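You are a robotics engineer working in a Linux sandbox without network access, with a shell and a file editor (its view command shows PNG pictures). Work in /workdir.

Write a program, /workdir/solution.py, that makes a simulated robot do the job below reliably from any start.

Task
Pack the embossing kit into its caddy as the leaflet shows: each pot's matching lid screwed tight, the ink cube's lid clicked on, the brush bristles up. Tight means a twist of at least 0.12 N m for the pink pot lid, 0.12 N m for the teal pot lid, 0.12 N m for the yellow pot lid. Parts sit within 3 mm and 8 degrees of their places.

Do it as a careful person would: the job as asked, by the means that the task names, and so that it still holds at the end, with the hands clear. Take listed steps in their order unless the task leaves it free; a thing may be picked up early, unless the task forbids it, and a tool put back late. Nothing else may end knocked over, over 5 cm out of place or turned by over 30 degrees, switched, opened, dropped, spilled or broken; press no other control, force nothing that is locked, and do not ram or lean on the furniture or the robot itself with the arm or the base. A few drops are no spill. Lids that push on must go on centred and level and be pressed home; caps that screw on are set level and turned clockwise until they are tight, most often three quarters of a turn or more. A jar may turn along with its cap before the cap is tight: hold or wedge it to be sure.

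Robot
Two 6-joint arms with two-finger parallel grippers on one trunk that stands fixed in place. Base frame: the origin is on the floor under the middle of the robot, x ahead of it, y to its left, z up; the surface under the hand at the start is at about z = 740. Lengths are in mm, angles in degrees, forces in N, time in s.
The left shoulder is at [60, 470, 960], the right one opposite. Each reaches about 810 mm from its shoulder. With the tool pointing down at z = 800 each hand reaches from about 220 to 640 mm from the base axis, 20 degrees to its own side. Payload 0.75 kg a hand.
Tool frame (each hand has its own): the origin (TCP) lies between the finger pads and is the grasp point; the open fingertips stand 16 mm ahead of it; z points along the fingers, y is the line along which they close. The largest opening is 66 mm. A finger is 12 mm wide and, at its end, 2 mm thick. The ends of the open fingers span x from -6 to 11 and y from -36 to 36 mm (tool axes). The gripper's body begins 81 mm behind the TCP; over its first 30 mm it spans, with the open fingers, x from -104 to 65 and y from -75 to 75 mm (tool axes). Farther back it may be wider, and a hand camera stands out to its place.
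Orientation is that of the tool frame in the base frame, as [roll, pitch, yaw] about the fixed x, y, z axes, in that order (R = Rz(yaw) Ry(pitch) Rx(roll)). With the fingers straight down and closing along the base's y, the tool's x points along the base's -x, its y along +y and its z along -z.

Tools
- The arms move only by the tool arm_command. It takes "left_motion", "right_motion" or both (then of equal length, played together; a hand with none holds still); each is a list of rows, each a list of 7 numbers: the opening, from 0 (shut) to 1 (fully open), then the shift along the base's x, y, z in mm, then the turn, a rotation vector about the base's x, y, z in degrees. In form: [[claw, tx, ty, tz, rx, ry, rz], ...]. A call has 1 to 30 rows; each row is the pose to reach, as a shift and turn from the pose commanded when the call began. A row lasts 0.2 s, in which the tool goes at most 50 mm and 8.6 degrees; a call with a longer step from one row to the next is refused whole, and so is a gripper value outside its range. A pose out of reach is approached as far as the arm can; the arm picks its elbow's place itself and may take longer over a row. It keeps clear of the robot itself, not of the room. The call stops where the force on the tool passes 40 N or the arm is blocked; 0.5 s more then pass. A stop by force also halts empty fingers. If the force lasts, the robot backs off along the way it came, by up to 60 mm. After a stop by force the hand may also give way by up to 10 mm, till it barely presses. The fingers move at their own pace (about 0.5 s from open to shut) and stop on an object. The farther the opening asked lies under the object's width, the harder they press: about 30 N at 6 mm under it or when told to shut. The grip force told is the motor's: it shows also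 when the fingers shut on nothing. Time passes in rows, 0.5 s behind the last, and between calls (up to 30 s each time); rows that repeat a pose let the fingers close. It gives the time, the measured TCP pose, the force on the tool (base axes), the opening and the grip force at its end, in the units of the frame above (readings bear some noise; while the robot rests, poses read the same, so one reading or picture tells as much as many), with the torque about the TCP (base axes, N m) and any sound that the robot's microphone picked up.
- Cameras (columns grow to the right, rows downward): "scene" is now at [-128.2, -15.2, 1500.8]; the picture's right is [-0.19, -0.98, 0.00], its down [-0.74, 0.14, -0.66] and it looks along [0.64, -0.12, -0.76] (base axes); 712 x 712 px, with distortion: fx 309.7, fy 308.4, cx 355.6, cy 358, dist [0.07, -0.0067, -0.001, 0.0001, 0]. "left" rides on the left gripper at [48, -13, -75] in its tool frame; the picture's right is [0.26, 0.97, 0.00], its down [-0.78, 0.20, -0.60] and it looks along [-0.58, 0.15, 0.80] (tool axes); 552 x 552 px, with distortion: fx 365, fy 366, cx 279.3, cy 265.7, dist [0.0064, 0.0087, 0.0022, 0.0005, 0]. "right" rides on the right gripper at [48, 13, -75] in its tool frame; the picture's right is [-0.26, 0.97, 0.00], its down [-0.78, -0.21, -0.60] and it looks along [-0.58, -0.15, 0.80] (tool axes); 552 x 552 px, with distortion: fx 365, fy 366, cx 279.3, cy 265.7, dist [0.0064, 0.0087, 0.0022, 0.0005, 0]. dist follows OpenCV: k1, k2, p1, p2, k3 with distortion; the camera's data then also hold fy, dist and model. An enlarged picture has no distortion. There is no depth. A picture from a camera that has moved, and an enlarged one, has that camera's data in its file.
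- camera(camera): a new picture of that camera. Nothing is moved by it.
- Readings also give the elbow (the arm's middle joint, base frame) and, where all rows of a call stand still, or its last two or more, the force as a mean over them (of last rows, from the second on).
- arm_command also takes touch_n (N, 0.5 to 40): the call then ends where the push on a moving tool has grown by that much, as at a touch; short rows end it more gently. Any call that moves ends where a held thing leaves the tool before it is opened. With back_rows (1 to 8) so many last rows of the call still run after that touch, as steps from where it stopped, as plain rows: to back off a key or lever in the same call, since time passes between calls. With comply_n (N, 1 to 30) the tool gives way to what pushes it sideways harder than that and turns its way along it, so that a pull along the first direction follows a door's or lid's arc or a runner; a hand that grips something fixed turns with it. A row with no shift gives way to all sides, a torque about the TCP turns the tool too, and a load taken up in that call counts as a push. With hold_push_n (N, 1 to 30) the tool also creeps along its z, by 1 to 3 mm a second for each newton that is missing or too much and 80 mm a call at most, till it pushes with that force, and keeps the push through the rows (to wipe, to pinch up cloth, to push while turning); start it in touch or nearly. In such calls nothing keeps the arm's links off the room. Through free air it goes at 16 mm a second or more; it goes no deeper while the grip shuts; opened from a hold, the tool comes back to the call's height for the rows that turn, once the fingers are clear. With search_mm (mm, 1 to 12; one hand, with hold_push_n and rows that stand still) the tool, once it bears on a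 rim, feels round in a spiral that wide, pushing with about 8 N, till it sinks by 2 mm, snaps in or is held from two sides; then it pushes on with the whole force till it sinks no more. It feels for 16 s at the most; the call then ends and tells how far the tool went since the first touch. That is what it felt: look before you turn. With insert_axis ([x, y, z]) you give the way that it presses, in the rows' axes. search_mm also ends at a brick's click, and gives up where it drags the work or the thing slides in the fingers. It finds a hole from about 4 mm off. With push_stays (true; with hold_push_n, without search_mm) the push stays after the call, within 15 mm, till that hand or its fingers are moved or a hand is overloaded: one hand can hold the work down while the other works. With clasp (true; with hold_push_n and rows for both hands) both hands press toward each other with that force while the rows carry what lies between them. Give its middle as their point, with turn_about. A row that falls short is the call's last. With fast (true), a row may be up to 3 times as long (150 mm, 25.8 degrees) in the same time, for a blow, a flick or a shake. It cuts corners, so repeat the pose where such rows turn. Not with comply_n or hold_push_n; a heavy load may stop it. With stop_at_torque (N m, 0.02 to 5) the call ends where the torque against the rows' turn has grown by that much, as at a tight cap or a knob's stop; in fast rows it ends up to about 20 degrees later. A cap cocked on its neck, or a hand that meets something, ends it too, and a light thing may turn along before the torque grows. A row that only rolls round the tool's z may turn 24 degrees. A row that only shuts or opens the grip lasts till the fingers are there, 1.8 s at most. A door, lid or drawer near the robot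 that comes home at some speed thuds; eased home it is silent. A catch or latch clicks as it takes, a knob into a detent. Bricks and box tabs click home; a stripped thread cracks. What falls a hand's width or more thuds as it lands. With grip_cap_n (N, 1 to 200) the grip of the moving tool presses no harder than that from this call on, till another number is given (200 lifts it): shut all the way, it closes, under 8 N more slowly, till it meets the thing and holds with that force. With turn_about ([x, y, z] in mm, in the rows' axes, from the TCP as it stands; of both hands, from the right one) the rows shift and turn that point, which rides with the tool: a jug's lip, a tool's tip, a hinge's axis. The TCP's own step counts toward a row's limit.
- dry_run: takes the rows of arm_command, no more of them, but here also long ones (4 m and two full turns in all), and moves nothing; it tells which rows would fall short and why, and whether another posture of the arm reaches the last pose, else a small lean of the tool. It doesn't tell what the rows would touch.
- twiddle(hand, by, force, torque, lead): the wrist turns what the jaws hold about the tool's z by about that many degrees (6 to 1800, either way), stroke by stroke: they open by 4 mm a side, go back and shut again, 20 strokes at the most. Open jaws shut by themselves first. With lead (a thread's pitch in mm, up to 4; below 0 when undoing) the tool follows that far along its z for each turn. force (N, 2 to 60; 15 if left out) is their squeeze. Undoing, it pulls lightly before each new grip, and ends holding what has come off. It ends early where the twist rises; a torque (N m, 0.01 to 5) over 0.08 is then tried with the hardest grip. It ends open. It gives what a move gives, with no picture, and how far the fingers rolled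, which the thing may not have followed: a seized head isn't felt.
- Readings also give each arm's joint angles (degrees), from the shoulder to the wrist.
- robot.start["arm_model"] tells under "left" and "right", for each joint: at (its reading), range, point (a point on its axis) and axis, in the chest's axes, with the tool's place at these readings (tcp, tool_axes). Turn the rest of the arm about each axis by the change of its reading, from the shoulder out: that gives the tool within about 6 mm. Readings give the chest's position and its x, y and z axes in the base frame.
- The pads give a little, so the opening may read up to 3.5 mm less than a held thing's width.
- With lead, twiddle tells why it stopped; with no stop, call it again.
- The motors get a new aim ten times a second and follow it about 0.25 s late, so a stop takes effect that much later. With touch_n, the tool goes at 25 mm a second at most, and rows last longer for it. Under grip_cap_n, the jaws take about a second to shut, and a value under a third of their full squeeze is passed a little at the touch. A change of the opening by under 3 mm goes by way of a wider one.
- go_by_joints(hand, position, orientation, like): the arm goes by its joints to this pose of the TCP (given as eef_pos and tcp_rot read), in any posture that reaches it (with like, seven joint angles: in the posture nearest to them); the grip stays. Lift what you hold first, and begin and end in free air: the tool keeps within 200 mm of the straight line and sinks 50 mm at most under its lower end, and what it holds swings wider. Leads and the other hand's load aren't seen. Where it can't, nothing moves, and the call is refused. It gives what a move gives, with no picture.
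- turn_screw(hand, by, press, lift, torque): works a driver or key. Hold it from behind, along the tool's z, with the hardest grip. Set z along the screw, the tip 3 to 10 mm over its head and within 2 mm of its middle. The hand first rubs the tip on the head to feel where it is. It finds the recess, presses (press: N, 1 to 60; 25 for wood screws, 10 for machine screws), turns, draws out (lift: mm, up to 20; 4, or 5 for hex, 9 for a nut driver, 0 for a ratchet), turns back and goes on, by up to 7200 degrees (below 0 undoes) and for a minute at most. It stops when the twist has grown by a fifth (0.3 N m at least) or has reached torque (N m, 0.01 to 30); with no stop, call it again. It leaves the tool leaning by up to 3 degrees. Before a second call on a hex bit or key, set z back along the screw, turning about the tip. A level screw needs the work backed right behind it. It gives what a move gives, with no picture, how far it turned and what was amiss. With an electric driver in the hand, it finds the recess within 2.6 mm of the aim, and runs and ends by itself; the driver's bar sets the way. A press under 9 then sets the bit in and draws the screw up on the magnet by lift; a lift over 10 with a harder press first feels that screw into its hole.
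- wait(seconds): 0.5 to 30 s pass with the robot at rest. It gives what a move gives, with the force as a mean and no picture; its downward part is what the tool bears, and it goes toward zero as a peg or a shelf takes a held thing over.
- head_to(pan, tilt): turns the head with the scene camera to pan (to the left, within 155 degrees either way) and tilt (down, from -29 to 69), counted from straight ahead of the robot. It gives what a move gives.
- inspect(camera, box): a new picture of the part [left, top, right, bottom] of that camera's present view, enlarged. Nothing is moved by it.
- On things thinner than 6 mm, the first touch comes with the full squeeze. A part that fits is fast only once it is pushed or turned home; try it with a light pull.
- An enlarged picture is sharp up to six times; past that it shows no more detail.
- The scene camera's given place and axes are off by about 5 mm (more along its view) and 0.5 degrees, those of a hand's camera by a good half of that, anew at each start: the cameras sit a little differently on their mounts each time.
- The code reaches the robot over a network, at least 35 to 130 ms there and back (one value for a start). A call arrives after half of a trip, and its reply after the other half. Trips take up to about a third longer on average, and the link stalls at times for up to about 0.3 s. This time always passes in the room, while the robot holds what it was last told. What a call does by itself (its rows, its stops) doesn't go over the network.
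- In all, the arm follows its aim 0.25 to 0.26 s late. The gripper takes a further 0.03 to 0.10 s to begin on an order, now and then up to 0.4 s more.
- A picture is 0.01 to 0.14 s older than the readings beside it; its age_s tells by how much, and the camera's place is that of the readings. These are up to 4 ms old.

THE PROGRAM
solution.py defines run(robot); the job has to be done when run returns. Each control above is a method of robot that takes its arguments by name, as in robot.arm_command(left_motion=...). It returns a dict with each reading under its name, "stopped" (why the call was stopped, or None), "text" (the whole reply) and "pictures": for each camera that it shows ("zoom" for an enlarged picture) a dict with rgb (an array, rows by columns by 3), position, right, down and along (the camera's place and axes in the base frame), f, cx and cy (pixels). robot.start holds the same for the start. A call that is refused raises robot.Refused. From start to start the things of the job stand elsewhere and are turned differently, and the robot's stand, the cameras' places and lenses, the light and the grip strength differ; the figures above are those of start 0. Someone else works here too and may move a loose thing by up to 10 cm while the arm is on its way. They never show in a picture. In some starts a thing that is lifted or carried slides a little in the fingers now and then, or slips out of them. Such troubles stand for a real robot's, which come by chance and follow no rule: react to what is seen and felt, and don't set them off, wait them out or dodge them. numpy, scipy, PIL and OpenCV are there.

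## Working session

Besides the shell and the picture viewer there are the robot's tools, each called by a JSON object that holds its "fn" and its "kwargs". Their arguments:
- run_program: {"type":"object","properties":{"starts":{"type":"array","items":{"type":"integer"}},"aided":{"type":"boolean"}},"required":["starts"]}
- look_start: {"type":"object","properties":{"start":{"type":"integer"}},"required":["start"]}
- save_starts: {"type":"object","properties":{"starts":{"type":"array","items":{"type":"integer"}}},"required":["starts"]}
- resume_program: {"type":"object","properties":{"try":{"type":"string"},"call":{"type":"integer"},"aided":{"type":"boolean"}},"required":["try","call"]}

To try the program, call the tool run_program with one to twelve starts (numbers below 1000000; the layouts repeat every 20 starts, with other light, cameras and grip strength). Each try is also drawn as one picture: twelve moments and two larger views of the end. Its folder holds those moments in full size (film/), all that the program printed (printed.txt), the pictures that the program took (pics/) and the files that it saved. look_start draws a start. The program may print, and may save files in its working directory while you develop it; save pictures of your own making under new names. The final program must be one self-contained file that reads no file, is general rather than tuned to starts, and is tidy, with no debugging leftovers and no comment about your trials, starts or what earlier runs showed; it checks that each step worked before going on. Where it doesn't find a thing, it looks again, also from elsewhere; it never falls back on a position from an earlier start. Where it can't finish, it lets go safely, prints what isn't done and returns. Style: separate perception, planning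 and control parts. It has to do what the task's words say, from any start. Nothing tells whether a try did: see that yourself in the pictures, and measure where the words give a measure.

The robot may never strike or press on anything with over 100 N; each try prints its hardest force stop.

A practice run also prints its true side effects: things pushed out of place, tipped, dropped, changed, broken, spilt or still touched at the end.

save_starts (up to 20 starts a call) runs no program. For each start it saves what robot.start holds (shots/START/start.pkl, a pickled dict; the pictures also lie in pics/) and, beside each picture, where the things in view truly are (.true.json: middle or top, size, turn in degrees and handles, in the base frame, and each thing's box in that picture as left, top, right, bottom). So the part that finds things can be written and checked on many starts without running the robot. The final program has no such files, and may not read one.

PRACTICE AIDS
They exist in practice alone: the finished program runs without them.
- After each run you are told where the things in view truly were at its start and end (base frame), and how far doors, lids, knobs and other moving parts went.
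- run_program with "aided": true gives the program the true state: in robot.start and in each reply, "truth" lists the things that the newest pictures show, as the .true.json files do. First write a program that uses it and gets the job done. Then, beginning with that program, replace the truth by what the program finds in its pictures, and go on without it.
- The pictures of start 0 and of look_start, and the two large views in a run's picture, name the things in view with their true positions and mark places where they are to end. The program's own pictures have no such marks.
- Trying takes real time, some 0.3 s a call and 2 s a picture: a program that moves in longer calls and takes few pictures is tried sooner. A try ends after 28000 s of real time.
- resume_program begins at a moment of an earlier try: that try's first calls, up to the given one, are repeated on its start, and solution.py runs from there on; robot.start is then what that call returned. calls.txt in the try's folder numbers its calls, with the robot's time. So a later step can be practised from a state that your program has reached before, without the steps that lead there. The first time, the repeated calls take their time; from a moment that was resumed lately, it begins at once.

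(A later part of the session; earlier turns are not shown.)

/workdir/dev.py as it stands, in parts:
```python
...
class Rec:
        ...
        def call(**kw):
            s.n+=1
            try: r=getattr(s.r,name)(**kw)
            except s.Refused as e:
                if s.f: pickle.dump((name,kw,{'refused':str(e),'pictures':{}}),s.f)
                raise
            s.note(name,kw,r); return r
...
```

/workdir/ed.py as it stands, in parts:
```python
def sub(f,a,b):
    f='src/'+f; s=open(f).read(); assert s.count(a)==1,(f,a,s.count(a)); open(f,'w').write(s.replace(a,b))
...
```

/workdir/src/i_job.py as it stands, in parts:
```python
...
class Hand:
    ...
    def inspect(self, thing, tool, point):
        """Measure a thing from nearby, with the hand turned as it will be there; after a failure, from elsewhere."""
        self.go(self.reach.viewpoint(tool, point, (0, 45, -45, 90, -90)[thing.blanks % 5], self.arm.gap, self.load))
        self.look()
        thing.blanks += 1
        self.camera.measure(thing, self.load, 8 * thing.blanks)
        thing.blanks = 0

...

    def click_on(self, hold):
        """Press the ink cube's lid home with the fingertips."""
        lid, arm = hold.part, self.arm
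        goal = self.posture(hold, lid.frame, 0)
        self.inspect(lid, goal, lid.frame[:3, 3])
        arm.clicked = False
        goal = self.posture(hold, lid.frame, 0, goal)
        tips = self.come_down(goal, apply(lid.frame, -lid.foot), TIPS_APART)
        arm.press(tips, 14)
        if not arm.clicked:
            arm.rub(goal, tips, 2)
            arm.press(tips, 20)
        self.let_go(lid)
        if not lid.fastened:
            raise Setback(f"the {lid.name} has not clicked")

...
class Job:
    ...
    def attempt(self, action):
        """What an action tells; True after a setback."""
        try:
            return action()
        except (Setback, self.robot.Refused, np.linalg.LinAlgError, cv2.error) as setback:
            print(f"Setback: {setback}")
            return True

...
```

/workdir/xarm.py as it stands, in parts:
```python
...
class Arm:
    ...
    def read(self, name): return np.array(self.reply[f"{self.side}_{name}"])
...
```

```bash
cd /workdir && cat src/a_base.py src/b_kin.py && cat ed.py build.py
```

```text
"""Pack the embossing kit into its caddy."""
import contextlib
import copy
import itertools
import re
from collections import Counter
from typing import NamedTuple

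import numpy as np
import cv2
from scipy.optimize import least_squares
from scipy.spatial.transform import Rotation

X, Y, Z = np.eye(3)
COMPASS = np.array([[np.cos(angle), np.sin(angle)] for angle in np.arange(16) * np.pi / 8])


class Setback(Exception):
    """A step went wrong; the job goes on with a new look at the table."""


def unit(v):
    v = np.asarray(v, float)
    return v / (np.linalg.norm(v, axis=-1, keepdims=True) + 1e-12)


def grid(*ranges):
    return np.array([*itertools.product(*ranges)], float)


def turn(vector):
    """Rotation matrix of a rotation vector in degrees."""
    return cv2.Rodrigues(np.radians(np.asarray(vector, float)))[0]


def turn_of(matrix):
    return Rotation.from_matrix(matrix[:3, :3]).as_rotvec(degrees=True)


def pose(position=(0, 0, 0), rotation=np.eye(3)):
    result = np.eye(4)
    result[:3, :3], result[:3, 3] = rotation, position
    return result


def inverse(frame):
    return pose(-frame[:3, :3].T @ frame[:3, 3], frame[:3, :3].T)


def apply(frame, points):
    return np.asarray(points, float) @ frame[:3, :3].T + frame[:3, 3]


def nudged(frame, step):
    """The frame shifted by step[:3] and turned about its own origin by step[3:], in outer axes."""
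    step = np.r_[step, np.zeros(6 - len(step))]
    return pose(frame[:3, 3] + step[:3], turn(step[3:]) @ frame[:3, :3])


def step_between(start, goal):
    """The step for which nudged(start, step) is the goal."""
    return np.r_[goal[:3, 3] - start[:3, 3], turn_of(goal[:3, :3] @ start[:3, :3].T)]


def about(point, vector):
    """The motion that turns about a point."""
    return pose(point, turn(vector)) @ pose(-point)


def lean(frame):
    """The angle between a frame's z axis and the vertical."""
    return np.degrees(np.arccos(np.clip(frame[2, 2], -1, 1)))


# ---------------------------------------------------------------- kinematics

FLANGE = np.array([[0.0, 0, 1], [0, 1, 0], [-1, 0, 0]])     # tool axes when the arm points straight ahead


class Chain:
    """An arm with a spherical wrist. Angles count the same way round for both arms."""

    def __init__(self, model, chest):
        points = np.array(model["point"]) + chest
        self.shoulder = points[1]
        upper = points[3] - points[1]
        self.upper = np.linalg.norm(upper)
        self.fore = np.linalg.norm(points[5] - points[3])
        self.hand = np.linalg.norm(np.array(model["tcp"]) + chest - points[5])
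        outward = np.cross(model["axis"][1], Z)
        self.crook = np.degrees(np.arctan2(upper @ outward, upper[2])) - model["at"][1]

    def links(self, q):
        """The joints' axes, a point on each, and the tool's pose."""
        rotation, axes = np.eye(3), []
        for axis, angle in zip((Z, Y, Y, X, Y, X), q - np.array([0, 0, 90, 0, 0, 0])):
            axes.append(rotation @ axis)
            rotation = rotation @ turn(axis * angle)
        elbow = self.shoulder + turn(axes[1] * (q[1] + self.crook)) @ Z * self.upper
        wrist = elbow + axes[3] * self.fore
        points = [self.shoulder, self.shoulder, elbow, wrist, wrist, wrist]
        return np.array(axes), np.array(points), pose(wrist + axes[5] * self.hand, rotation @ FLANGE)

    def forward(self, q):
        return self.links(q)[2]

    def solve(self, frame, reserve=0.2):
        """Joint angles for a tool pose, with the elbow up, the wrist bent down and some reach in reserve."""
        x, y, z = frame[:3, 3] - frame[:3, 2] * self.hand - self.shoulder
        span = np.clip(np.linalg.norm([x, y, z]), 50, self.upper + self.fore - reserve)
        at_shoulder = np.arccos((self.upper ** 2 + span ** 2 - self.fore ** 2) / (2 * self.upper * span))
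        at_wrist = np.arccos((self.fore ** 2 + span ** 2 - self.upper ** 2) / (2 * self.fore * span))
        rise = np.arctan2(z, np.hypot(x, y))
        waist, lift, pitch = np.degrees([np.arctan2(y, x), np.pi / 2 - rise - at_shoulder, at_wrist - rise])
        lift -= self.crook
        rest = (turn(Z * waist) @ turn(Y * pitch)).T @ frame[:3, :3] @ FLANGE.T
        wrist = [np.arctan2(rest[1, 0], -rest[2, 0]), np.arccos(np.clip(rest[0, 0], -1, 1)),
                 np.arctan2(rest[0, 1], rest[0, 2])]
        return np.r_[waist, lift, pitch - lift + 90, np.degrees(wrist)]

    def slopes(self, q, point):
        """Shift of a point of the tool and turn of the tool per degree of each joint."""
        axes, points, tool = self.links(q)
        return np.r_[np.radians(np.cross(axes, apply(tool, point) - points)).T, axes.T]


def pose_read(reply, side):
    rotation = Rotation.from_euler("xyz", reply[f"{side}_tcp_rot"], degrees=True)
    return pose(reply[f"{side}_eef_pos"], rotation.as_matrix())


def pose_of_camera(picture):
    axes = np.array([picture["right"], picture["down"], picture["along"]]).T
    return pose(picture["position"], Rotation.from_matrix(axes).as_matrix())


class ArmModel:
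    """Where tool and hand camera truly are at given joint readings."""

    ERROR_SIZES = np.array([1.2, 0.7, 0.7, 3, 3, 4] + [12, 12, 3] + [3] * 3 + [0.4] * 3)

    def __init__(self, start, side):
        self.side = side
        self.chain = Chain(start["arm_model"][side], np.array(start["chest position"]))
        self.mount = inverse(pose_read(start, side)) @ pose_of_camera(start["pictures"][side])
        self.errors = np.zeros(15)      # of the joints' zeros, the shoulder's place and the camera's mount

    def tool(self, q):
        return nudged(self.chain.forward(q + self.errors[:6]), self.errors[6:9])

    def camera(self, q):
        return self.tool(q) @ nudged(self.mount, self.errors[9:])

    def joints(self, tool):
        return self.chain.solve(nudged(tool, -self.errors[6:9]), 4) - self.errors[:6]

    def joints_for_shift(self, q, point, shift, joints, facing=None):
        """Joint angles that shift a point of the tool with some joints only, turning the tool least."""
        q, weights = q.copy(), np.array([10, 10, 10, 1, 1, 3])
        place = apply(self.tool(q), point) + shift
        facing = self.tool(q) if facing is None else facing
        for _ in range(3):
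            miss = np.r_[place - apply(self.tool(q), point), step_between(self.tool(q), facing)[3:]]
            slopes = self.chain.slopes(q + self.errors[:6], point)[:, joints]
            q[joints] += np.linalg.lstsq(slopes * weights[:, None], miss * weights, rcond=None)[0]
        return q
def sub(f,a,b):
    f='src/'+f; s=open(f).read(); assert s.count(a)==1,(f,a,s.count(a)); open(f,'w').write(s.replace(a,b))
def cut(f,a,b,new):
    f='src/'+f; s=open(f).read(); assert s.count(a)==1,(f,a,s.count(a)); i=s.index(a); j=len(s) if b is None else s.index(b,i+1); open(f,'w').write(s[:i]+new+s[j:])
"""build.py final | dev [steps=N] [resume=TRY:CALL] [extra=file]"""
import sys,glob,base64
s=''.join(open(f).read() for f in sorted(glob.glob('src/*.py')))
if sys.argv[1]=='dev':
    s+=open('dev.py').read()
    for a in sys.argv[2:]:
        k,v=a.split('=')
        if k=='steps': s+=f'G.stop_steps={v}\n'
        if k=='resume':
            t,c=v.split(':'); s+=f'G.resume={base64.b64encode(open(f"runs/{t}/state_{c}.pkl","rb").read())!r}\n'
        if k=='extra': s+=open(v).read()
compile(s,'solution.py','exec'); open('solution.py','w').write(s); print(len(s.splitlines()),'lines')
```

```bash
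cd /workdir && cat > /tmp/e.py <<'EOF'
from ed import *
sub('i_job.py','''    def click_on(self, hold):
        """Press the ink cube's lid home with the fingertips."""
        lid, arm = hold.part, self.arm
''','''    def click_on(self, lid, hold):
        """Press the ink cube's lid home with the fingertips."""
        arm = self.arm
''')
sub('i_job.py','''        except (Setback, self.robot.Refused, np.linalg.LinAlgError, cv2.error) as setback:
            print(f"Setback: {setback}")
''','''        except Exception as setback:
            print(f"{type(setback).__name__}: {setback}")
''')
EOF
PYTHONPATH=. python /tmp/e.py; cat dev.py; awk 'length>120{print FILENAME": "FNR}' src/*.py; python -m pyflakes --version; python -m pylint --version
```

```text
# ======== development harness (not part of the final program)
import pickle, time as _time, traceback, base64
np.set_printoptions(precision=2,suppress=True,linewidth=220)
TN={'caddy':'kit caddy','board':'embossing kit project board','leaflet':'embossing kit leaflet','basket':'shirt basket','brush stand':'brush stand','brush':'dusting brush','ink cube':'mini ink cube','ink cube lid':'ink cube lid'}
for _c in POWDERS: TN[_c+' pot']=_c+' powder pot'; TN[_c+' lid']=_c+' pot lid'
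class G: FITS=None; rec=None; depth=0; LOG=None; job=None; save=True; hook=None; stop_steps=None; resume=None
def log(*a): print(f'[{G.rec.n:4d} {G.rec.clock:6.1f}]'+'  '*G.depth,*a,file=G.LOG,flush=True)
class Rec:
    def __init__(s,robot):
        s.r=robot; s.start=robot.start; s.Refused=robot.Refused; s.n=0; s.truth={}; s.f=open('rec.pkl','wb') if G.save else None; s.clock=0; G.rec=s; s.note('start',{},robot.start)
    def note(s,name,kw,r):
        for t in r.get('truth',[]): s.truth[t['name']]=t
        s.clock=r.get('clock',s.clock)
        if s.f:
            d=dict(r); d['pictures']={k:dict(p,rgb=None) for k,p in r.get('pictures',{}).items()}
            pickle.dump((name,kw,d),s.f); s.f.flush()
        extra=[l for l in r['text'].split('\n') if not l.startswith(('stops so','clock','left_','right_','chest','head','left joints','right joints'))]
        if name not in('camera','inspect','start') and extra: log('>>',extra)
    def __getattr__(s,name):
        def call(**kw):
            s.n+=1
            try: r=getattr(s.r,name)(**kw)
            except s.Refused as e:
                if s.f: pickle.dump((name,kw,{'refused':str(e),'pictures':{}}),s.f)
                raise
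            s.note(name,kw,r); return r
        return call
def tru(thing):
    t=G.rec.truth.get(TN.get(thing.name))
    return t and (np.array(t['centre']),t['yaw'],t['tilt'])
def in_caddy(thing):
    t,c=tru(thing),tru(G.job.world.caddy)
    if not t or not c: return None
    return turn(-Z*c[1])@(t[0]-c[0])
def err(thing,frame=None):
    frame=thing.frame if frame is None else frame
    if frame is None: return 'None'
    t=tru(thing); s=f'at {frame[:3,3].round(1)} lean {lean(frame):.1f}'
    if not t: return s
    if thing is G.job.world.caddy or G.job.world.caddy.frame is None: return s+f' yaw {np.degrees(np.arctan2(frame[1,0],frame[0,0])):.1f} TRUE {t}'
    return s+f' ERR {(apply(inverse(G.job.world.caddy.frame),frame[:3,3])-in_caddy(thing)).round(1)} tilt {t[2]}'
def show(v):
    if isinstance(v,Thing): return v.name
    if isinstance(v,Hold): return f'Hold({v.part.name},{v.reach.model.side},pitch {np.degrees(np.arctan2(v.grasp[2,0],-v.grasp[2,2])):.0f},cost {v.cost:.1f})'
    if isinstance(v,Stroke): return f'Stroke({v.reach.model.side} pitch {np.degrees(np.arctan2(v.tools[-1][2,0],-v.tools[-1][2,2])):.0f} angle {STRIDE*(len(v.tools)-1)})'
    if isinstance(v,Hand): return v.arm.side
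    if isinstance(v,np.ndarray): return f'<{v[:3,3].round(1)} lean {lean(v):.0f}>' if v.shape==(4,4) else str(v.round(2)) if v.size<8 else f'array{v.shape}'
    if isinstance(v,float): return f'{v:.3f}'
    if isinstance(v,(tuple,list)): return '('+', '.join(map(show,v[:4]))+')'
    return str(v)[:40]
def trace(cls,name,after=None,quiet=False):
    f=getattr(cls,name)
    def g(self,*a,**k):
        if not quiet: log(name,getattr(self,'side',show(self) if isinstance(self,Hand) else ''),*map(show,a))
        G.depth+=1; t=_time.process_time()
        try: r=f(self,*a,**k)
        except Setback as e:
            if not hasattr(e,'told'): e.told=1; log('!!',name,e)
            raise
        finally: G.depth-=1
        if after: log('  =',name,after(self,r,*a),f'({_time.process_time()-t:.1f}s)')
        if G.hook: G.hook(name,self,r,*a)
        return r
    setattr(cls,name,g)
def state(job):
    return dict(things={t.name:(t.frame,{k:v for k,v in vars(t).items() if k in('fastened','turned','heights')}) for t in job.world.things},head=(job.head.wide.frame,job.head.gain),
        hands=[(h.arm.model.errors,h.arm.command,h.arm.opening,h.arm.anchored,h.camera.gains,h.calibrated,h.origin,h.load and (h.load.part.name,h.load.grasp)) for h in job.hands],
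        replies=[dict(h.arm.reply,pictures={}) for h in job.hands],
        start={k:({c:dict(p,rgb=p['rgb'].shape) for c,p in v.items()} if k=='pictures' else v) for k,v in job.robot.start.items()})
def restore(robot,st):
    now=robot.start
    robot.start=dict(st['start'],pictures={c:dict(p,rgb=np.full(p['rgb'],100,'u1')) for c,p in st['start']['pictures'].items()})
    job=Job(robot); named={t.name:t for t in job.world.things}
    for n,(f,d) in st['things'].items(): named[n].frame=f; vars(named[n]).update(d); 'loose' in d and vars(named[n]).update(fastened=bool(named[n].under) and not d['loose'])
    for p in job.world.parts:
        if isinstance(p.heights,dict): p.heights=[*p.heights.values()]
    job.head.wide.frame,job.head.gain=st['head']
    for h,s in zip(job.hands,st['hands']):
        h.arm.model.errors,h.arm.command,h.arm.opening,h.arm.anchored,h.camera.gains,h.calibrated,h.origin,l=s; h.arm.reply=now
        h.load=l and Hold(named[l[0]],h.reach,l[1])
    for h,r in zip(job.hands,st.get('replies',[])): h.arm.reply=r
    return job
def instrument():
    global fit_thing
    ft=fit_thing
    def fit_thing(*a,**k):
        G.fit=ft(*a,**k); G.fits.append(G.fit); del G.fits[:-12]; return G.fit
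    G.fits=[]
    fq=lambda f:f'sup {f.support:.2f} like {f.likeness:.2f} shown {f.shown:.2f} doubt {f.doubt:.2f}'
    for n in('carry','carry_on','fasten','hunt'): trace(Job,n)
    for n in('calibrate','draw_caddy','aim','pick','put','hover','click_on','run_down','tighten','put_back'): trace(Hand,n)
    trace(Hand,'go',lambda s,r,q:f'{s.arm.side} q {q.round(0)} miss {(s.arm.joints-q).round(2)}',True)
    trace(Hand,'come_down',lambda s,r,g,*a:f'miss {step_between(g,s.arm.tool).round(1)}',True)
    trace(Arm,'grip',lambda s,r,o:f'gap {s.gap} force {s.reading("gripper_force")}',True)
    trace(Hand,'let_go',lambda s,r,p:f'true {tru(p)} in caddy {in_caddy(p)}'+(f' rel {(tru(p.under)[1]-tru(p)[1])%360} turned {p.turned}' if p.under and tru(p) else ''),True)
    trace(Arm,'twist',lambda s,r,*a:f'{r}',True)
    trace(Arm,'home_in',lambda s,r,g,p,t:f'miss {(apply(s.tool,p)-apply(g,p)).round(2)}',True)
    trace(Arm,'lower',lambda s,r,g,p,*a:f'{a} left {r:.1f} miss {(apply(s.tool,p)-apply(g,p)).round(2)} turn {step_between(g,s.tool)[3:].round(1)} F {s.reading("ft_force")}',True)
    trace(Arm,'press',lambda s,r,p,f,*a:f'{f:.1f} at {apply(s.tool,p).round(1)} F {s.reading("ft_force")} M {s.reading("moment")} q {s.joints.round(0)}',True)
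    trace(HandCamera,'measure',lambda s,r,t,*a:f'{t.name} {fq(G.fit)} {err(t)}',True)
    trace(HandCamera,'grasp_on',lambda s,r,l:f'change {step_between(inverse(l.grasp),inverse(r)).round(1)} sup {[round(float(f.support),2) for f in G.fits[-7:]]} {err(l.part,s.tool@inverse(r))}',True)
    trace(HandCamera,'calibrate',lambda s,r:f'{r} {fq(G.fit)} errors {s.model.errors.round(1)} worst {np.abs(s.misses()).max() if s.sightings else 0:.1f}',True)
    trace(HeadCamera,'survey',lambda s,r:''.join(f'\n{"":20}{t.name:13} {"sits" if t in s.world.parts and s.world.sits(t) else "    "} {err(t)}' for t in [s.world.caddy,s.world.stand,*s.world.parts]),True)
    def keep(name):
        f=getattr(HandCamera,name)
        def g(self,*a):
            if G.FITS: pickle.dump((name,G.rec.n,self.model.side,self.gap,getattr(a[0],'name',None),state(G.job),dict(G.rec.truth)),G.FITS); G.FITS.flush()
            return f(self,*a)
        setattr(HandCamera,name,g)
    keep('measure'); keep('grasp_on')
    step=Job.step
    def step2(self):
        if G.save: pickle.dump(state(self),open(f'state_{G.rec.n}.pkl','wb'))
        if G.stop_steps is not None:
            G.stop_steps-=1
            if G.stop_steps<0: return False
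        if G.rec.n>1450: return False
        log('STEP'); return step(self)
    Job.step=step2
def run(robot):
    G.LOG=G.LOG or open('log.txt','w'); G.FITS=open('fits.pkl','wb'); instrument(); rec=Rec(robot)
    try:
        G.job=restore(rec,pickle.loads(base64.b64decode(G.resume))) if G.resume else Job(rec)
        G.job.run()
    except Exception:
        log(traceback.format_exc()); print(traceback.format_exc()[-700:])
    print('calls',rec.n,'clock',rec.clock,'cpu',round(_time.process_time()))
python3.13: No module named pyflakes
python3.13: No module named pylint
```

```bash
cd /workdir && cat src/c_shapes.py src/f_hand.py
```

```text
# ---------------------------------------------------------------- perception: what the things look like

TABLE = 740.0
OPENING = 66.0
OTHER, PINK, TEAL, YELLOW, BLACK, WHITE, GREY, BROWN, RED, WOOD, SLATE, UNSEEN = range(12)
POWDERS = {"pink": PINK, "teal": TEAL, "yellow": YELLOW}

# The mix of red, green and blue that rises at an edge of each colour; all zero stands for any change.
ANY_CHANGE, BRIGHTER = np.zeros(3), np.ones(3) / 3
RISING = {PINK: (0.6, -1, 0.4), TEAL: (-1, 0.5, 0.5), YELLOW: (-0.3, 1.3, -1), BLACK: -BRIGHTER,
          WHITE: (0, 0.3, 0.7), BROWN: -BRIGHTER, RED: (0.9, -1.2, 0), WOOD: (1, 0, -1), SLATE: (-1, 0, 1)}

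# How a colour that is seen (column) bears out a colour that is expected (row).
BEARS_OUT = 2 * np.eye(12) - 1
BEARS_OUT[:, UNSEEN] = BEARS_OUT[OTHER] = 0
BEARS_OUT[[BLACK, SLATE], GREY] = 0
BEARS_OUT[np.ix_([PINK, TEAL, YELLOW], [WHITE, GREY, BLACK])] = 0.2, 0.2, 0
BEARS_OUT[WHITE, GREY] = 0.7
BEARS_OUT[GREY, WHITE] = 1
BEARS_OUT[GREY, [SLATE, WOOD]] = BEARS_OUT[BROWN, [BLACK, RED]] = 0
BEARS_OUT[RED, BROWN] = 0.7
BEARS_OUT[YELLOW, WOOD] = BEARS_OUT[PINK, BROWN] = 0


def edge(points, tangents, inward, rising, weight=1.0):
    """Rows of edge samples: place, direction, the way in which a colour mix rises, that mix, and a weight."""
    rows = np.empty((len(points), 13))
    rows[:, :3], rows[:, 3:6], rows[:, 6:9], rows[:, 9:12], rows[:, 12] = points, tangents, inward, rising, weight
    return rows


def spread_over(low, high, spacing):
    count = max(1, round((high - low) / spacing))
    return low + (np.arange(count) + 0.5) / count * (high - low)


class Solid:
    """An upright cylinder (given one width) or box (given two) between two heights."""

    def __init__(self, width, low, high, colour=OTHER, at=(0, 0), top=None, weight=1.0, shaded=False):
        self.round = np.isscalar(width)
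        self.half = np.r_[np.broadcast_to(width, 2), high - low] / 2
        self.centre = np.r_[at, (low + high) / 2]
        self.colour, self.top, self.weight = colour, top or colour, weight
        self.shaded = shaded        # whether a hand's shadow may take its colour away
        self.spacing = max(2.2, self.half[:2].max() / 18)
        self.corners = self.contour()
        following = np.roll(self.corners, -1, 0)
        self.rim, self.tangents = (self.corners + following) / 2, unit(following - self.corners)
        self.outward = np.cross(self.tangents, Z)

    def contour(self):
        if self.round:
            angle = spread_over(0, 2 * np.pi, self.spacing / self.half[0])
            return np.c_[np.cos(angle), np.sin(angle), 0 * angle] * self.half[0]
        corners = np.array([[1, 1, 0], [-1, 1, 0], [-1, -1, 0], [1, -1, 0], [1, 1, 0]]) * self.half
        return np.vstack([np.linspace(a, b, int(np.linalg.norm(b - a) / self.spacing) + 1, endpoint=False)
                          for a, b in zip(corners, corners[1:])])

    def distance(self, points):
        local = np.abs(points - self.centre)
        if self.round:
            local = np.stack([np.hypot(local[..., 0], local[..., 1]), local[..., 2]], -1)
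        beyond = local - self.half[-local.shape[-1]:]
        return np.sqrt(np.sum(np.maximum(beyond, 0) ** 2, -1)) + np.minimum(beyond.max(-1), 0)

    def blocks(self, points, eye, margin=0.0):
        """Which of the points it hides from the eye, when widened by a margin."""
        start, way = points - self.centre, eye - points + 1e-9
        half = self.half + [margin, margin, 0]
        near, far = np.sort([(-half - start) / way, (half - start) / way], 0)
        if self.round:
            a, b, c = (np.sum(u[:, :2] * v[:, :2], 1) for u, v in ((way, way), (start, way), (start, start)))
            root = np.sqrt(np.maximum(b * b - a * (c - half[0] ** 2), 0))
            near[:, :2], far[:, :2] = ((-b - root) / a)[:, None], ((-b + root) / a)[:, None]
        return far.min(1) > np.maximum(near.max(1), 1e-5)

    def side_faces(self, eye):
        return np.sum((eye - self.centre - self.rim) * self.outward, 1) > 0

    def top_edge(self, rising, weight):
        return edge(self.centre + self.rim + Z * self.half, self.tangents, -self.outward, rising, weight)

    def edges(self, eye):
        """Samples along its outline and creases as the eye sees them."""
        faces, rows = self.side_faces(eye), []
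        rising = {} if self.shaded and np.linalg.norm(eye) < 130 else RISING
        side = rising.get(self.colour, ANY_CHANGE)
        for normal, colour in ((Z, self.top), (-Z, self.colour)):
            points = self.centre + self.rim + normal * self.half
            if (eye - points[0]) @ normal > 0:
                rows.append(edge(points, self.tangents, -self.outward, rising.get(colour, ANY_CHANGE), self.weight))
                if self.half[2] < 1:
                    rows[-1][:, 12] *= min(1, 3 * unit(eye - self.centre) @ normal)
                elif colour == self.colour:
                    rows[-1][faces, 9:] = np.r_[ANY_CHANGE, 0.3 * self.weight]
            elif self.half[2] > 1:
                rows.append(edge(points, self.tangents, -normal, side, self.weight)[faces])
        if self.half[2] > 1:
            heights = spread_over(-self.half[2], self.half[2], self.spacing)[:, None] * Z
            rows += [edge(self.centre + corner + heights, Z, -unit(corner), side, self.weight)
                     for corner in self.corners[faces != np.roll(faces, 1)]]
        return np.vstack(rows + [np.empty((0, 13))])

    def skin(self, spacing):
        """Rows of samples of its surface: place, normal and colour."""
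        contour = self.corners[:, :2].astype(np.float32)
        spots = grid(*(spread_over(-half, half, spacing) for half in self.half[:2]))
        inside = [(x, y, 0) for x, y in spots if cv2.pointPolygonTest(contour, (x, y), True) > 0.6]
        rows = [np.r_[point + normal * self.half, normal, colour]
                for normal, colour in ((Z, self.top), (-Z, self.colour)) for point in inside]
        if self.half[2] > spacing / 4:
            rows += [np.r_[self.rim[i] + z * Z, self.outward[i], self.colour]
                     for i in spread_over(0, len(self.rim), spacing / self.spacing).astype(int)
                     for z in spread_over(-self.half[2], self.half[2], spacing)]
        return np.reshape(rows, (-1, 7)) + np.r_[self.centre, np.zeros(4)]

    def cage(self):
        """Points on its two rims and round its middle."""
        return np.vstack([self.centre + self.corners + share * Z * self.half for share in (-1, 0, 1)])


class Flower(Solid):
    """The eight petals printed on the ink cube's lid."""

    def contour(self):
        angle = np.arange(64) * np.pi / 32
        radius = self.half[0] * np.tile([1, 0.96, 0.87, 0.75, 0.62, 0.75, 0.87, 0.96], 8)
        return np.c_[np.cos(angle), np.sin(angle), 0 * angle] * radius[:, None]


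class Thing:
    """A thing on the table: the solids that are seen, those that are touched, and its believed pose."""

    def __init__(self, name, solids, hull=None):
        self.name, self.solids, self.hull = name, solids, hull or solids[:1]
        self.height = max(solid.centre[2] + solid.half[2] for solid in self.hull)
        for solid in {*self.solids, *self.hull}:
            solid.centre[2] -= self.height / 2
        self.colour, self.round, self.breadth = solids[0].top, self.hull[0].round, 2 * self.hull[0].half[0]
        self.cage = np.vstack([solid.cage() for solid in self.hull])
        self.radius = np.linalg.norm(self.cage, axis=1).max()
        self.skins = [solid.skin(1.5 * solids[0].spacing) for solid in solids]
        self.frame = None
        self.blanks = 0     # how often in a row a close look at it has failed

    def distance(self, points):
        local = apply(inverse(self.frame), points)
        return np.min([solid.distance(local) for solid in self.hull], 0)

    def blocks(self, points, eye):
        local, eye = apply(inverse(self.frame), points + Z), apply(inverse(self.frame), eye)
        return np.any([solid.blocks(local, eye, 1.5) for solid in self.solids], 0)

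    def unhidden(self, groups, eye):
        """Of each solid's samples, those that the thing's other solids leave in view."""
        for solid, rows in zip(self.solids, groups):
            for other in self.solids:
                if other is not solid:
                    rows = rows[~other.blocks(rows[:, :3], eye)]
            yield rows

    def edges(self, eye):
        rows = np.vstack([*self.unhidden([solid.edges(eye) for solid in self.solids], eye)])
        return rows[rows[:, 12] > 0]

    def skin(self, eye):
        facing = [rows[np.sum((eye - rows[:, :3]) * rows[:, 3:6], 1) > 0] for rows in self.skins]
        return np.vstack([*self.unhidden(facing, eye)])

    def resting(self, spot, attitude):
        return pose(spot - Z * (self.cage @ attitude[2]).min(), attitude)

    def attitudes(self):
        """The ways in which it may be found turned."""
        return [turn(Z * yaw) for yaw in range(0, 180, 10)]

    def fallen_attitudes(self):
        """Groups of further ways, each less likely than the one before."""
        return []


class Leaflet(Thing):
    LEAN = 63

    def __init__(self):
        super().__init__("leaflet", [Solid((297, 420), 0, 1.5, WHITE)])

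    def attitudes(self):
        return [turn(Z * yaw) @ turn(-Y * self.LEAN) for yaw in range(-40, 41, 10)]


class Caddy(Thing):
    FLOOR = -4.0
    WELLS = {PINK: (-70, 31), TEAL: (0, 31), YELLOW: (70, 31)}
    POCKET, BRUSH_HOLE = (-36, -33), (70, -33)

    def __init__(self):
        super().__init__("caddy", [Solid((216, 130), 0, 22, WOOD, weight=0.7),
                                   Solid((56.4, 30.4), 22, 22.5, WHITE, (24, -35.05), weight=0.7)])
        holes = [(41.5, at) for at in self.WELLS.values()]
        holes += [(np.full(2, 41.6), self.POCKET), (14.6, self.BRUSH_HOLE)]
        self.throats = [Solid(width, self.FLOOR, 9.7, at=at) for width, at in holes]
        self.mouths = [Solid(width + 0.8, 10.9, 11, at=at) for width, at in holes]
        self.spots = [Solid(31.6, self.FLOOR, self.FLOOR + 0.6, colour, at) for colour, at in self.WELLS.items()]

    def edges(self, eye):
        rows = [super().edges(eye)]
        rows += [hole.top_edge(-BRIGHTER, 0.4)[~hole.side_faces(eye)] for hole in self.throats]
        rows += [hole.top_edge(-BRIGHTER, 0.4)[hole.side_faces(eye)] for hole in self.mouths]
        for spot, mouth in zip(self.spots, self.mouths):
            ring = spot.top_edge(RISING[spot.colour], 1)
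            rows.append(ring[mouth.blocks(ring[:, :3], eye, -2)])
        return np.vstack(rows)

    def attitudes(self):
        return [turn(Z * yaw) for yaw in range(0, 360, 15)]


class Part(Thing):
    """A part of the kit. It belongs with its foot at a place of the caddy, perhaps on top of another part."""

    def __init__(self, name, solids, hull, place, entry, grip, bite=4.4, pitch=0, under=None):
        super().__init__(name, solids, hull)
        self.place, self.under = np.array(place) + Z * self.height / 2, under
        self.foot = -Z * self.height / 2
        self.entry = entry                      # how far above its place it meets the rim
        self.grip = self.foot + Z * grip        # where it is held
        self.bite = bite                        # how far the fingertips reach past that
        self.pitch = pitch                      # the slant at which it is best held
        self.width = 2 * min(self.hull, key=lambda solid: solid.distance(self.grip)).half[1]
        self.likes = [pose(rotation=turn(Z * yaw)) for yaw in range(0, 360, 15 if self.round else 90)]
        self.mishaps = Counter()                # how often each way of handling it has gone wrong
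        self.fastened = False                   # of a lid: whether it is screwed tight or clicked on
        self.turned = 0                         # of a screw lid: how far it has been turned on its pot,
        self.heights = []                       # and how high it has been seen meanwhile

    def attitudes(self):
        return [turn(Z * yaw) for yaw in range(0, 1 if self.round else 90, 10)]

    def fallen_attitudes(self):
        def tipped(angles, apart):
            return [turn(Z * bearing) @ turn(Y * angle) @ attitude
                    for angle, bearing in grid(angles, range(0, 360, apart)) for attitude in self.attitudes()[::3]]

        upside_down = [turn(Y * 180) @ attitude for attitude in self.attitudes()[::2]]
        lying = [turn(Z * yaw) @ turn(Y * 90) for yaw in range(0, 360, 15)]
        return [tipped([17], 30) + lying + upside_down, tipped([40, 65, 115, 140, 163], 30)]

    def nearest_like(self, frame, other):
        """Of the poses in which it looks as it does in this one, that which is nearest to another."""
        return max((frame @ like for like in self.likes), key=lambda same: np.sum(same[:3, :3] * other[:3, :3]))


def make_pot(name, colour):
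    solids = [Solid(37.3, 3.4, 36, colour, weight=0.5), Solid(32, 33, 44.3, colour, weight=0.4, shaded=True),
              Solid(35.5, 47.6, 47.9, GREY, weight=0.6), Solid(26.1, 47.9, 48, colour, weight=1.5)]
    pot = Part(f"{name} pot", solids, [Solid(40, 0, 38), Solid(36, 38, 48)],
               (*Caddy.WELLS[colour], Caddy.FLOOR), entry=15, grip=25, bite=7.4)
    beside_label = np.abs(pot.skins[0][:, 2]) > 8
    pot.skins[0] = pot.skins[0][beside_label]
    return pot


def make_lid(name, pot):
    return Part(f"{name} lid", [Solid(42.6, 0.7, 11.5, pot.colour)], [Solid(43, 0, 12)],
                (*Caddy.WELLS[pot.colour], Caddy.FLOOR + 39), entry=9, grip=5.5, under=pot)


LID_HOLLOW = Solid(37, -6, -6).top_edge(-BRIGHTER, 1)       # the inner edge of a screw lid's rim


def make_cube():
    solids = [Solid((39, 39), 0, 23, BLACK), Solid((36.6, 36.6), 23, 26.3, BLACK, weight=0.2),
              Solid((32.5, 32.5), 26.3, 28.4, WHITE, weight=1.5, shaded=True)]
    return Part("ink cube", solids, solids, (*Caddy.POCKET, Caddy.FLOOR), entry=15, grip=17)


def make_cube_lid(cube):
    solids = [Solid((40.6, 40.6), 0, 12, GREY, top=WHITE), Flower(27.7, 12, 12.1, BLACK)]
    return Part("ink cube lid", solids, None, (*Caddy.POCKET, Caddy.FLOOR + 22), entry=7, grip=5.5, under=cube)


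def make_brush():
    solids = [Solid(13.6, 0, 59, BROWN), Solid(14.2, 59, 76, GREY, weight=0.5),
              Solid(16, 76, 94, WOOD, weight=0), Solid(10, 94, 99, WOOD, weight=0)]
    return Part("brush", solids, solids, (*Caddy.BRUSH_HOLE, Caddy.FLOOR), entry=15, grip=68, pitch=30)


FINGERTIP = 15.4


def finger_corners(gap, side, length=35.4):
    """The corners of a finger's wedge in the tool frame: four at the tip, four farther back."""
    tip = np.array([[-1.6, 0, FINGERTIP], [8.4, 0, FINGERTIP], [8.4, 1.2, FINGERTIP], [-1.6, 1.2, FINGERTIP]])
    root = np.array([[-13.8, 3.2, -20], [12, 3.2, -20], [15.7, 15.9, -20], [-13.8, 15.9, -20]])
    return (np.vstack([tip, tip + (root - tip) * length / 35.4]) + Y * gap / 2) * [1, side, 1]


def finger_edges(gap, eye):
    """Samples along the outlines of both fingers."""
    faces = [(0, 1, 2, 3), (0, 1, 5, 4), (1, 2, 6, 5), (2, 3, 7, 6), (3, 0, 4, 7)]
    rows = []
    for side in (1, -1):
        corners, seen = finger_corners(gap, side), {}
        for face in faces:
            a, b, c, d = corners[list(face)]
            normal, middle = np.cross(c - a, d - b), (a + b + c + d) / 4
            seen[face] = (normal @ (middle - corners.mean(0))) * (normal @ (eye - middle)) > 0
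        for one, other in itertools.combinations(faces, 2):
            if set(one) & set(other) and seen[one] != seen[other]:
                a, b = corners[list(set(one) & set(other))]
                shares = spread_over(0.05, 0.95, 1.5 / np.linalg.norm(b - a))[:, None]
                rows.append(edge(a + shares * (b - a), unit(b - a), unit(corners.mean(0) - (a + b) / 2), -BRIGHTER))
    return np.vstack(rows)


class HandCamera:
    """Measures the things near a hand, and by the caddy and the fingers where that hand truly is."""

    def __init__(self, robot, world, model):
        self.robot, self.world, self.model = robot, world, model
        self.gains, self.sightings = [], []
        self.view = self.joints = self.gap = None

    @property
    def tool(self):
        return self.model.tool(self.joints)

    def look(self, gap):
        side = self.model.side
        picture = self.robot.camera(camera=side)["pictures"][side]
        self.joints, self.gap = self.model.chain.solve(pose_of_camera(picture) @ inverse(self.model.mount)), gap
        self.view = View(picture, self.model.camera(self.joints), np.median(self.gains or [np.ones(3)], 0))

    def clear_view(self, *clouds):
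        """The last view without the fingers and without other clouds of points in the tool frame."""
        fingers = [finger_corners(self.gap, side, 70) for side in (1, -1)]
        return self.view.without([apply(self.tool, points) for points in (*fingers, *clouds)], 3)

    def measure(self, thing, load, limit):
        """Bring the pose of a thing in the last view up to date, unless it has moved beyond some limit."""
        world, view = self.world, self.clear_view(*([load.cage] if load else []))
        seated = thing in world.parts and world.sits(thing)
        if seated or thing is world.caddy:
            start, others = levelled(thing.frame), world.besides(thing, world.board)
            grazing = unit(view.eye - start[:3, 3])[2] < 0.55
            freedom = spread_of([5, 5, (4 if thing.under or grazing else 0.2) if seated else 1], [0.2, 0.2, 2])
            fit = max((fit_thing(view, thing, start, others, leeway, freedom, width=width)
                       for leeway, width in ((8, 4), (8, 10), (25, 10))), key=lambda fit: fit.support)
        else:
            fit = best_fit(world, view, thing, [thing.frame], 25, best_fit(world, view, thing, [thing.frame], 10))
        seen = fit.support > (0.45 if fit.likeness > 0 else 0.65)
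        if not seen or np.linalg.norm(step_between(thing.frame, fit.frame)[:3]) > limit:
            raise Setback(f"the {thing.name} is not where it was")
        if seated:
            world.move(world.caddy, nudged(world.caddy.frame, step_between(world.place_of(thing), fit.frame)[:2]))
        world.move(thing, fit.frame)

    def grasp_on(self, load):
        """The tool's pose in the frame of the part that it holds, as the last view shows it."""
        view, expected = self.clear_view().placed(inverse(self.tool) @ self.view.frame), inverse(load.grasp)
        pivoted = [about(PADS, Y * angle) @ expected for angle in range(-32, 33, 4)]
        sagged = [nudged(expected, -self.tool[2, :3] * depth) for depth in (8, 18)]
        fits = [fit_thing(view, load.part, expected, [], 1, BETWEEN_FINGERS, width=2),
                fit_thing(view, load.part, expected, [], 8, BETWEEN_FINGERS, pivoted, width=4),
                *(fit_thing(view, load.part, start, [], 8, BETWEEN_FINGERS) for start in pivoted[2::3] + sagged)]
        fit = max(fits, key=lambda fit: fit.support - np.sqrt(np.linalg.norm(step_between(expected, fit.frame))) / 20)
        if fit.support < 0.4:
            raise Setback(f"the {load.part.name} is not to be made out in the hand")
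        return inverse(fuse(fit.frame, fit.spread, squared_up(fit.frame, load.part), BETWEEN_FINGERS))

    def fit_fingers(self):
        edges = finger_edges(self.gap, apply(inverse(self.tool), self.view.eye))
        guesses = [nudged(self.tool, depth * self.view.frame[:3, 2]) for depth in (0, -4, 4)]
        return max((fit_edges(self.view, lambda _: edges, best_shifted(self.view, [guess], edges, 42), self.tool,
                              spread_of(5, 0.05), 6) for guess in guesses), key=lambda fit: fit.support)

    def calibrate(self):
        """Improve the arm's model by the fingers and the caddy in the last view; tells whether both were seen."""
        view, caddy, fingers = self.view, self.world.caddy, self.fit_fingers()
        if fingers.support < 0.6:
            return False
        self.learn(fingers.frame, fingers.spread + spread_of(0.2, 20), self.model.tool)
        rolls = [nudged(caddy.frame, np.r_[0, 0, 0, roll * view.frame[:3, 2]]) for roll in (-10, -5, 5, 10)]
        seen = fit_thing(self.clear_view(), caddy, caddy.frame, self.world.besides(caddy, self.world.board), 50,
                         spread_of(40, 10), rolls)
        if seen.support < 0.7:
            return False
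        self.learn(seen.frame, seen.spread, lambda _: caddy.frame)
        self.gains.append(balance_on_board(self.clear_view(), self.world))
        return True

    def learn(self, seen, spread, pose_at):
        """Take in one more sighting of a frame whose pose at given joint angles is known."""
        weights = np.linalg.inv(np.linalg.cholesky(spread))
        self.sightings.append((self.joints, inverse(self.view.frame) @ seen, weights, pose_at))
        self.refit()
        self.view = self.view.placed(self.model.camera(self.joints))

    def refit(self):
        """Fit the model's errors to all sightings."""
        model = self.model

        def misfit(errors):
            model.errors = errors * model.ERROR_SIZES
            return np.r_[errors, self.misses().ravel()]

        misfit(least_squares(misfit, model.errors / model.ERROR_SIZES, loss="soft_l1", f_scale=3, max_nfev=40).x)

    def drop_outliers(self):
        """Forget the sightings that disagree with the rest; tells their number."""
        agree = [np.abs(miss).max() < 6 for miss in self.misses()]
        self.sightings = [*itertools.compress(self.sightings, agree)]
        self.refit()
        return agree.count(False)

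    def misses(self):
        """How far each sighting is from what the model makes of it, in standard deviations."""
        return np.array([weights @ step_between(self.model.camera(q) @ seen, pose_at(q))
                         for q, seen, weights, pose_at in self.sightings])


PADS = np.array([3.4, 0, 10])
BETWEEN_FINGERS = spread_of([6, 0.5, 6], [1, 12, 1])


def squared_up(frame, part):
    """The pose in the tool frame that a part takes when the fingers close on it."""
    across = max([*frame[:3, :2].T, *-frame[:3, :2].T], key=lambda axis: axis[1])
    if part.round:
        across = unit(Y - frame[1, 2] * frame[:3, 2])
    return nudged(frame, np.r_[-frame[1, 3] * Y, np.degrees(np.cross(across, Y))])
```

```bash
cd /workdir && cat > chk.py <<'EOF'
"""static checks on the final build: undefined names, unused names, call arity, attributes"""
import ast,glob,builtins,symtable,re,collections,inspect
s=''.join(open(f).read() for f in sorted(glob.glob('src/*.py')))
tree=ast.parse(s); ns={}; exec(compile(s,'s','exec'),ns)
def walk(t):
    for sym in t.get_symbols():
        if sym.is_global() and sym.is_referenced() and sym.get_name() not in ns and not hasattr(builtins,sym.get_name()): print('undefined',t.get_name(),sym.get_name())
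        if t.get_type()=='function' and sym.is_local() and not sym.is_referenced() and sym.get_name() not in('_','self','.0'):
            if not any(sym.get_name() in [x.get_name() for x in c.get_symbols()] for c in allk(t)): print('unused local',t.get_name(),sym.get_name())
    for c in t.get_children(): walk(c)
def allk(t):
    for c in t.get_children(): yield c; yield from allk(c)
walk(symtable.symtable(s,'s','exec'))
defs=collections.defaultdict(list)
for node in tree.body:
    if isinstance(node,ast.FunctionDef): defs['f',node.name].append(node)
    if isinstance(node,ast.ClassDef):
        for m in node.body:
            if isinstance(m,ast.FunctionDef): defs['m',m.name].append(m)
def fits(d,call,m):
    if any(isinstance(a,ast.Starred) for a in call.args): return True
    names=[a.arg for a in d.args.args][m:]; n=len(call.args); kws=[k.arg for k in call.keywords if k.arg]
    if n>len(names) and not d.args.vararg: return False
    if any(k not in names[n:] for k in kws) and not d.args.kwarg: return False
    need=names[:len(names)-len(d.args.defaults)]
    return all(i<n or a in kws for i,a in enumerate(need))
for c in ast.walk(tree):
    if isinstance(c,ast.Call):
        key=('f',c.func.id) if isinstance(c.func,ast.Name) else ('m',c.func.attr) if isinstance(c.func,ast.Attribute) else None
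        if key in defs and not any(fits(d,c,key[0]=='m') for d in defs[key]): print('arity',c.lineno,ast.unparse(c)[:100])
words=collections.Counter(re.findall(r'\w+',s))
for k,n in defs:
    if words[n]<2 and n!='run': print('unused def',n)
for n in ns:
    if n.isupper() and words[n]<2: print('unused const',n)
stored={n.attr for n in ast.walk(tree) if isinstance(n,ast.Attribute) and isinstance(n.ctx,ast.Store)}|{n for k,n in defs}
loaded={n.attr for n in ast.walk(tree) if isinstance(n,ast.Attribute) and isinstance(n.ctx,ast.Load)}
import numpy,cv2,itertools,contextlib,copy
from scipy.spatial.transform import Rotation
known=set(stored)
for o in (numpy,numpy.ndarray,numpy.linalg,cv2,itertools,contextlib,copy,re,Rotation,dict,list,str,set,*[v for v in ns.values() if inspect.isclass(v)]): known|=set(dir(o))
print('unknown attrs',sorted(loaded-known)); print('never loaded',sorted(stored-loaded-{n for k,n in defs}))
print('long',[i for i,l in enumerate(s.split('\n'),1) if len(l)>120])
EOF
python chk.py; python build.py dev
```

```text
undefined top angle
unused local edges heights
unused local skin contour
unused local skin inside
unused local distance local
unused local blocks local
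unused local best_shifted edges
unused local besides things
unused local calibrate view
unused local on_lid lid
unused local balls gap
unused local posture frame
unused local lookouts point
unused local lookouts aiming
unused local long_strokes smooth
unused local firm_strokes bearing
unused local all_holds part
unused local usable frame
unused local usable give
unused local taking skew
unused local rests_on yaws
unused local route direct
unused local travel marks
unused local press point
unused local press force
unused local rub radius
unused local rub start
unused local rub aside
arity 14 np.eye(3)
arity 40 np.eye(3)
arity 41 np.eye(4)
arity 1404 world.distance(spots + Z * 10, world.board, part, table=False)
arity 182 np.eye(12)
arity 1957 looks.insert(0, ((self.world.caddy if part.frame is None else part).frame[:3, 3], 220))
arity 95 np.eye(3)
arity 766 np.eye(3)
arity 982 self.robot.camera(camera='scene')
arity 1066 self.robot.camera(camera=side)
arity 987 self.robot.inspect(camera='scene', box=square_around(self.wide, area))
arity 952 np.eye(2)
arity 651 np.eye(3)
unknown attrs ['Refused', 'arm_command', 'go_by_joints', 'head_to', 'start', 'x']
never loaded []
long []
2184 lines
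```

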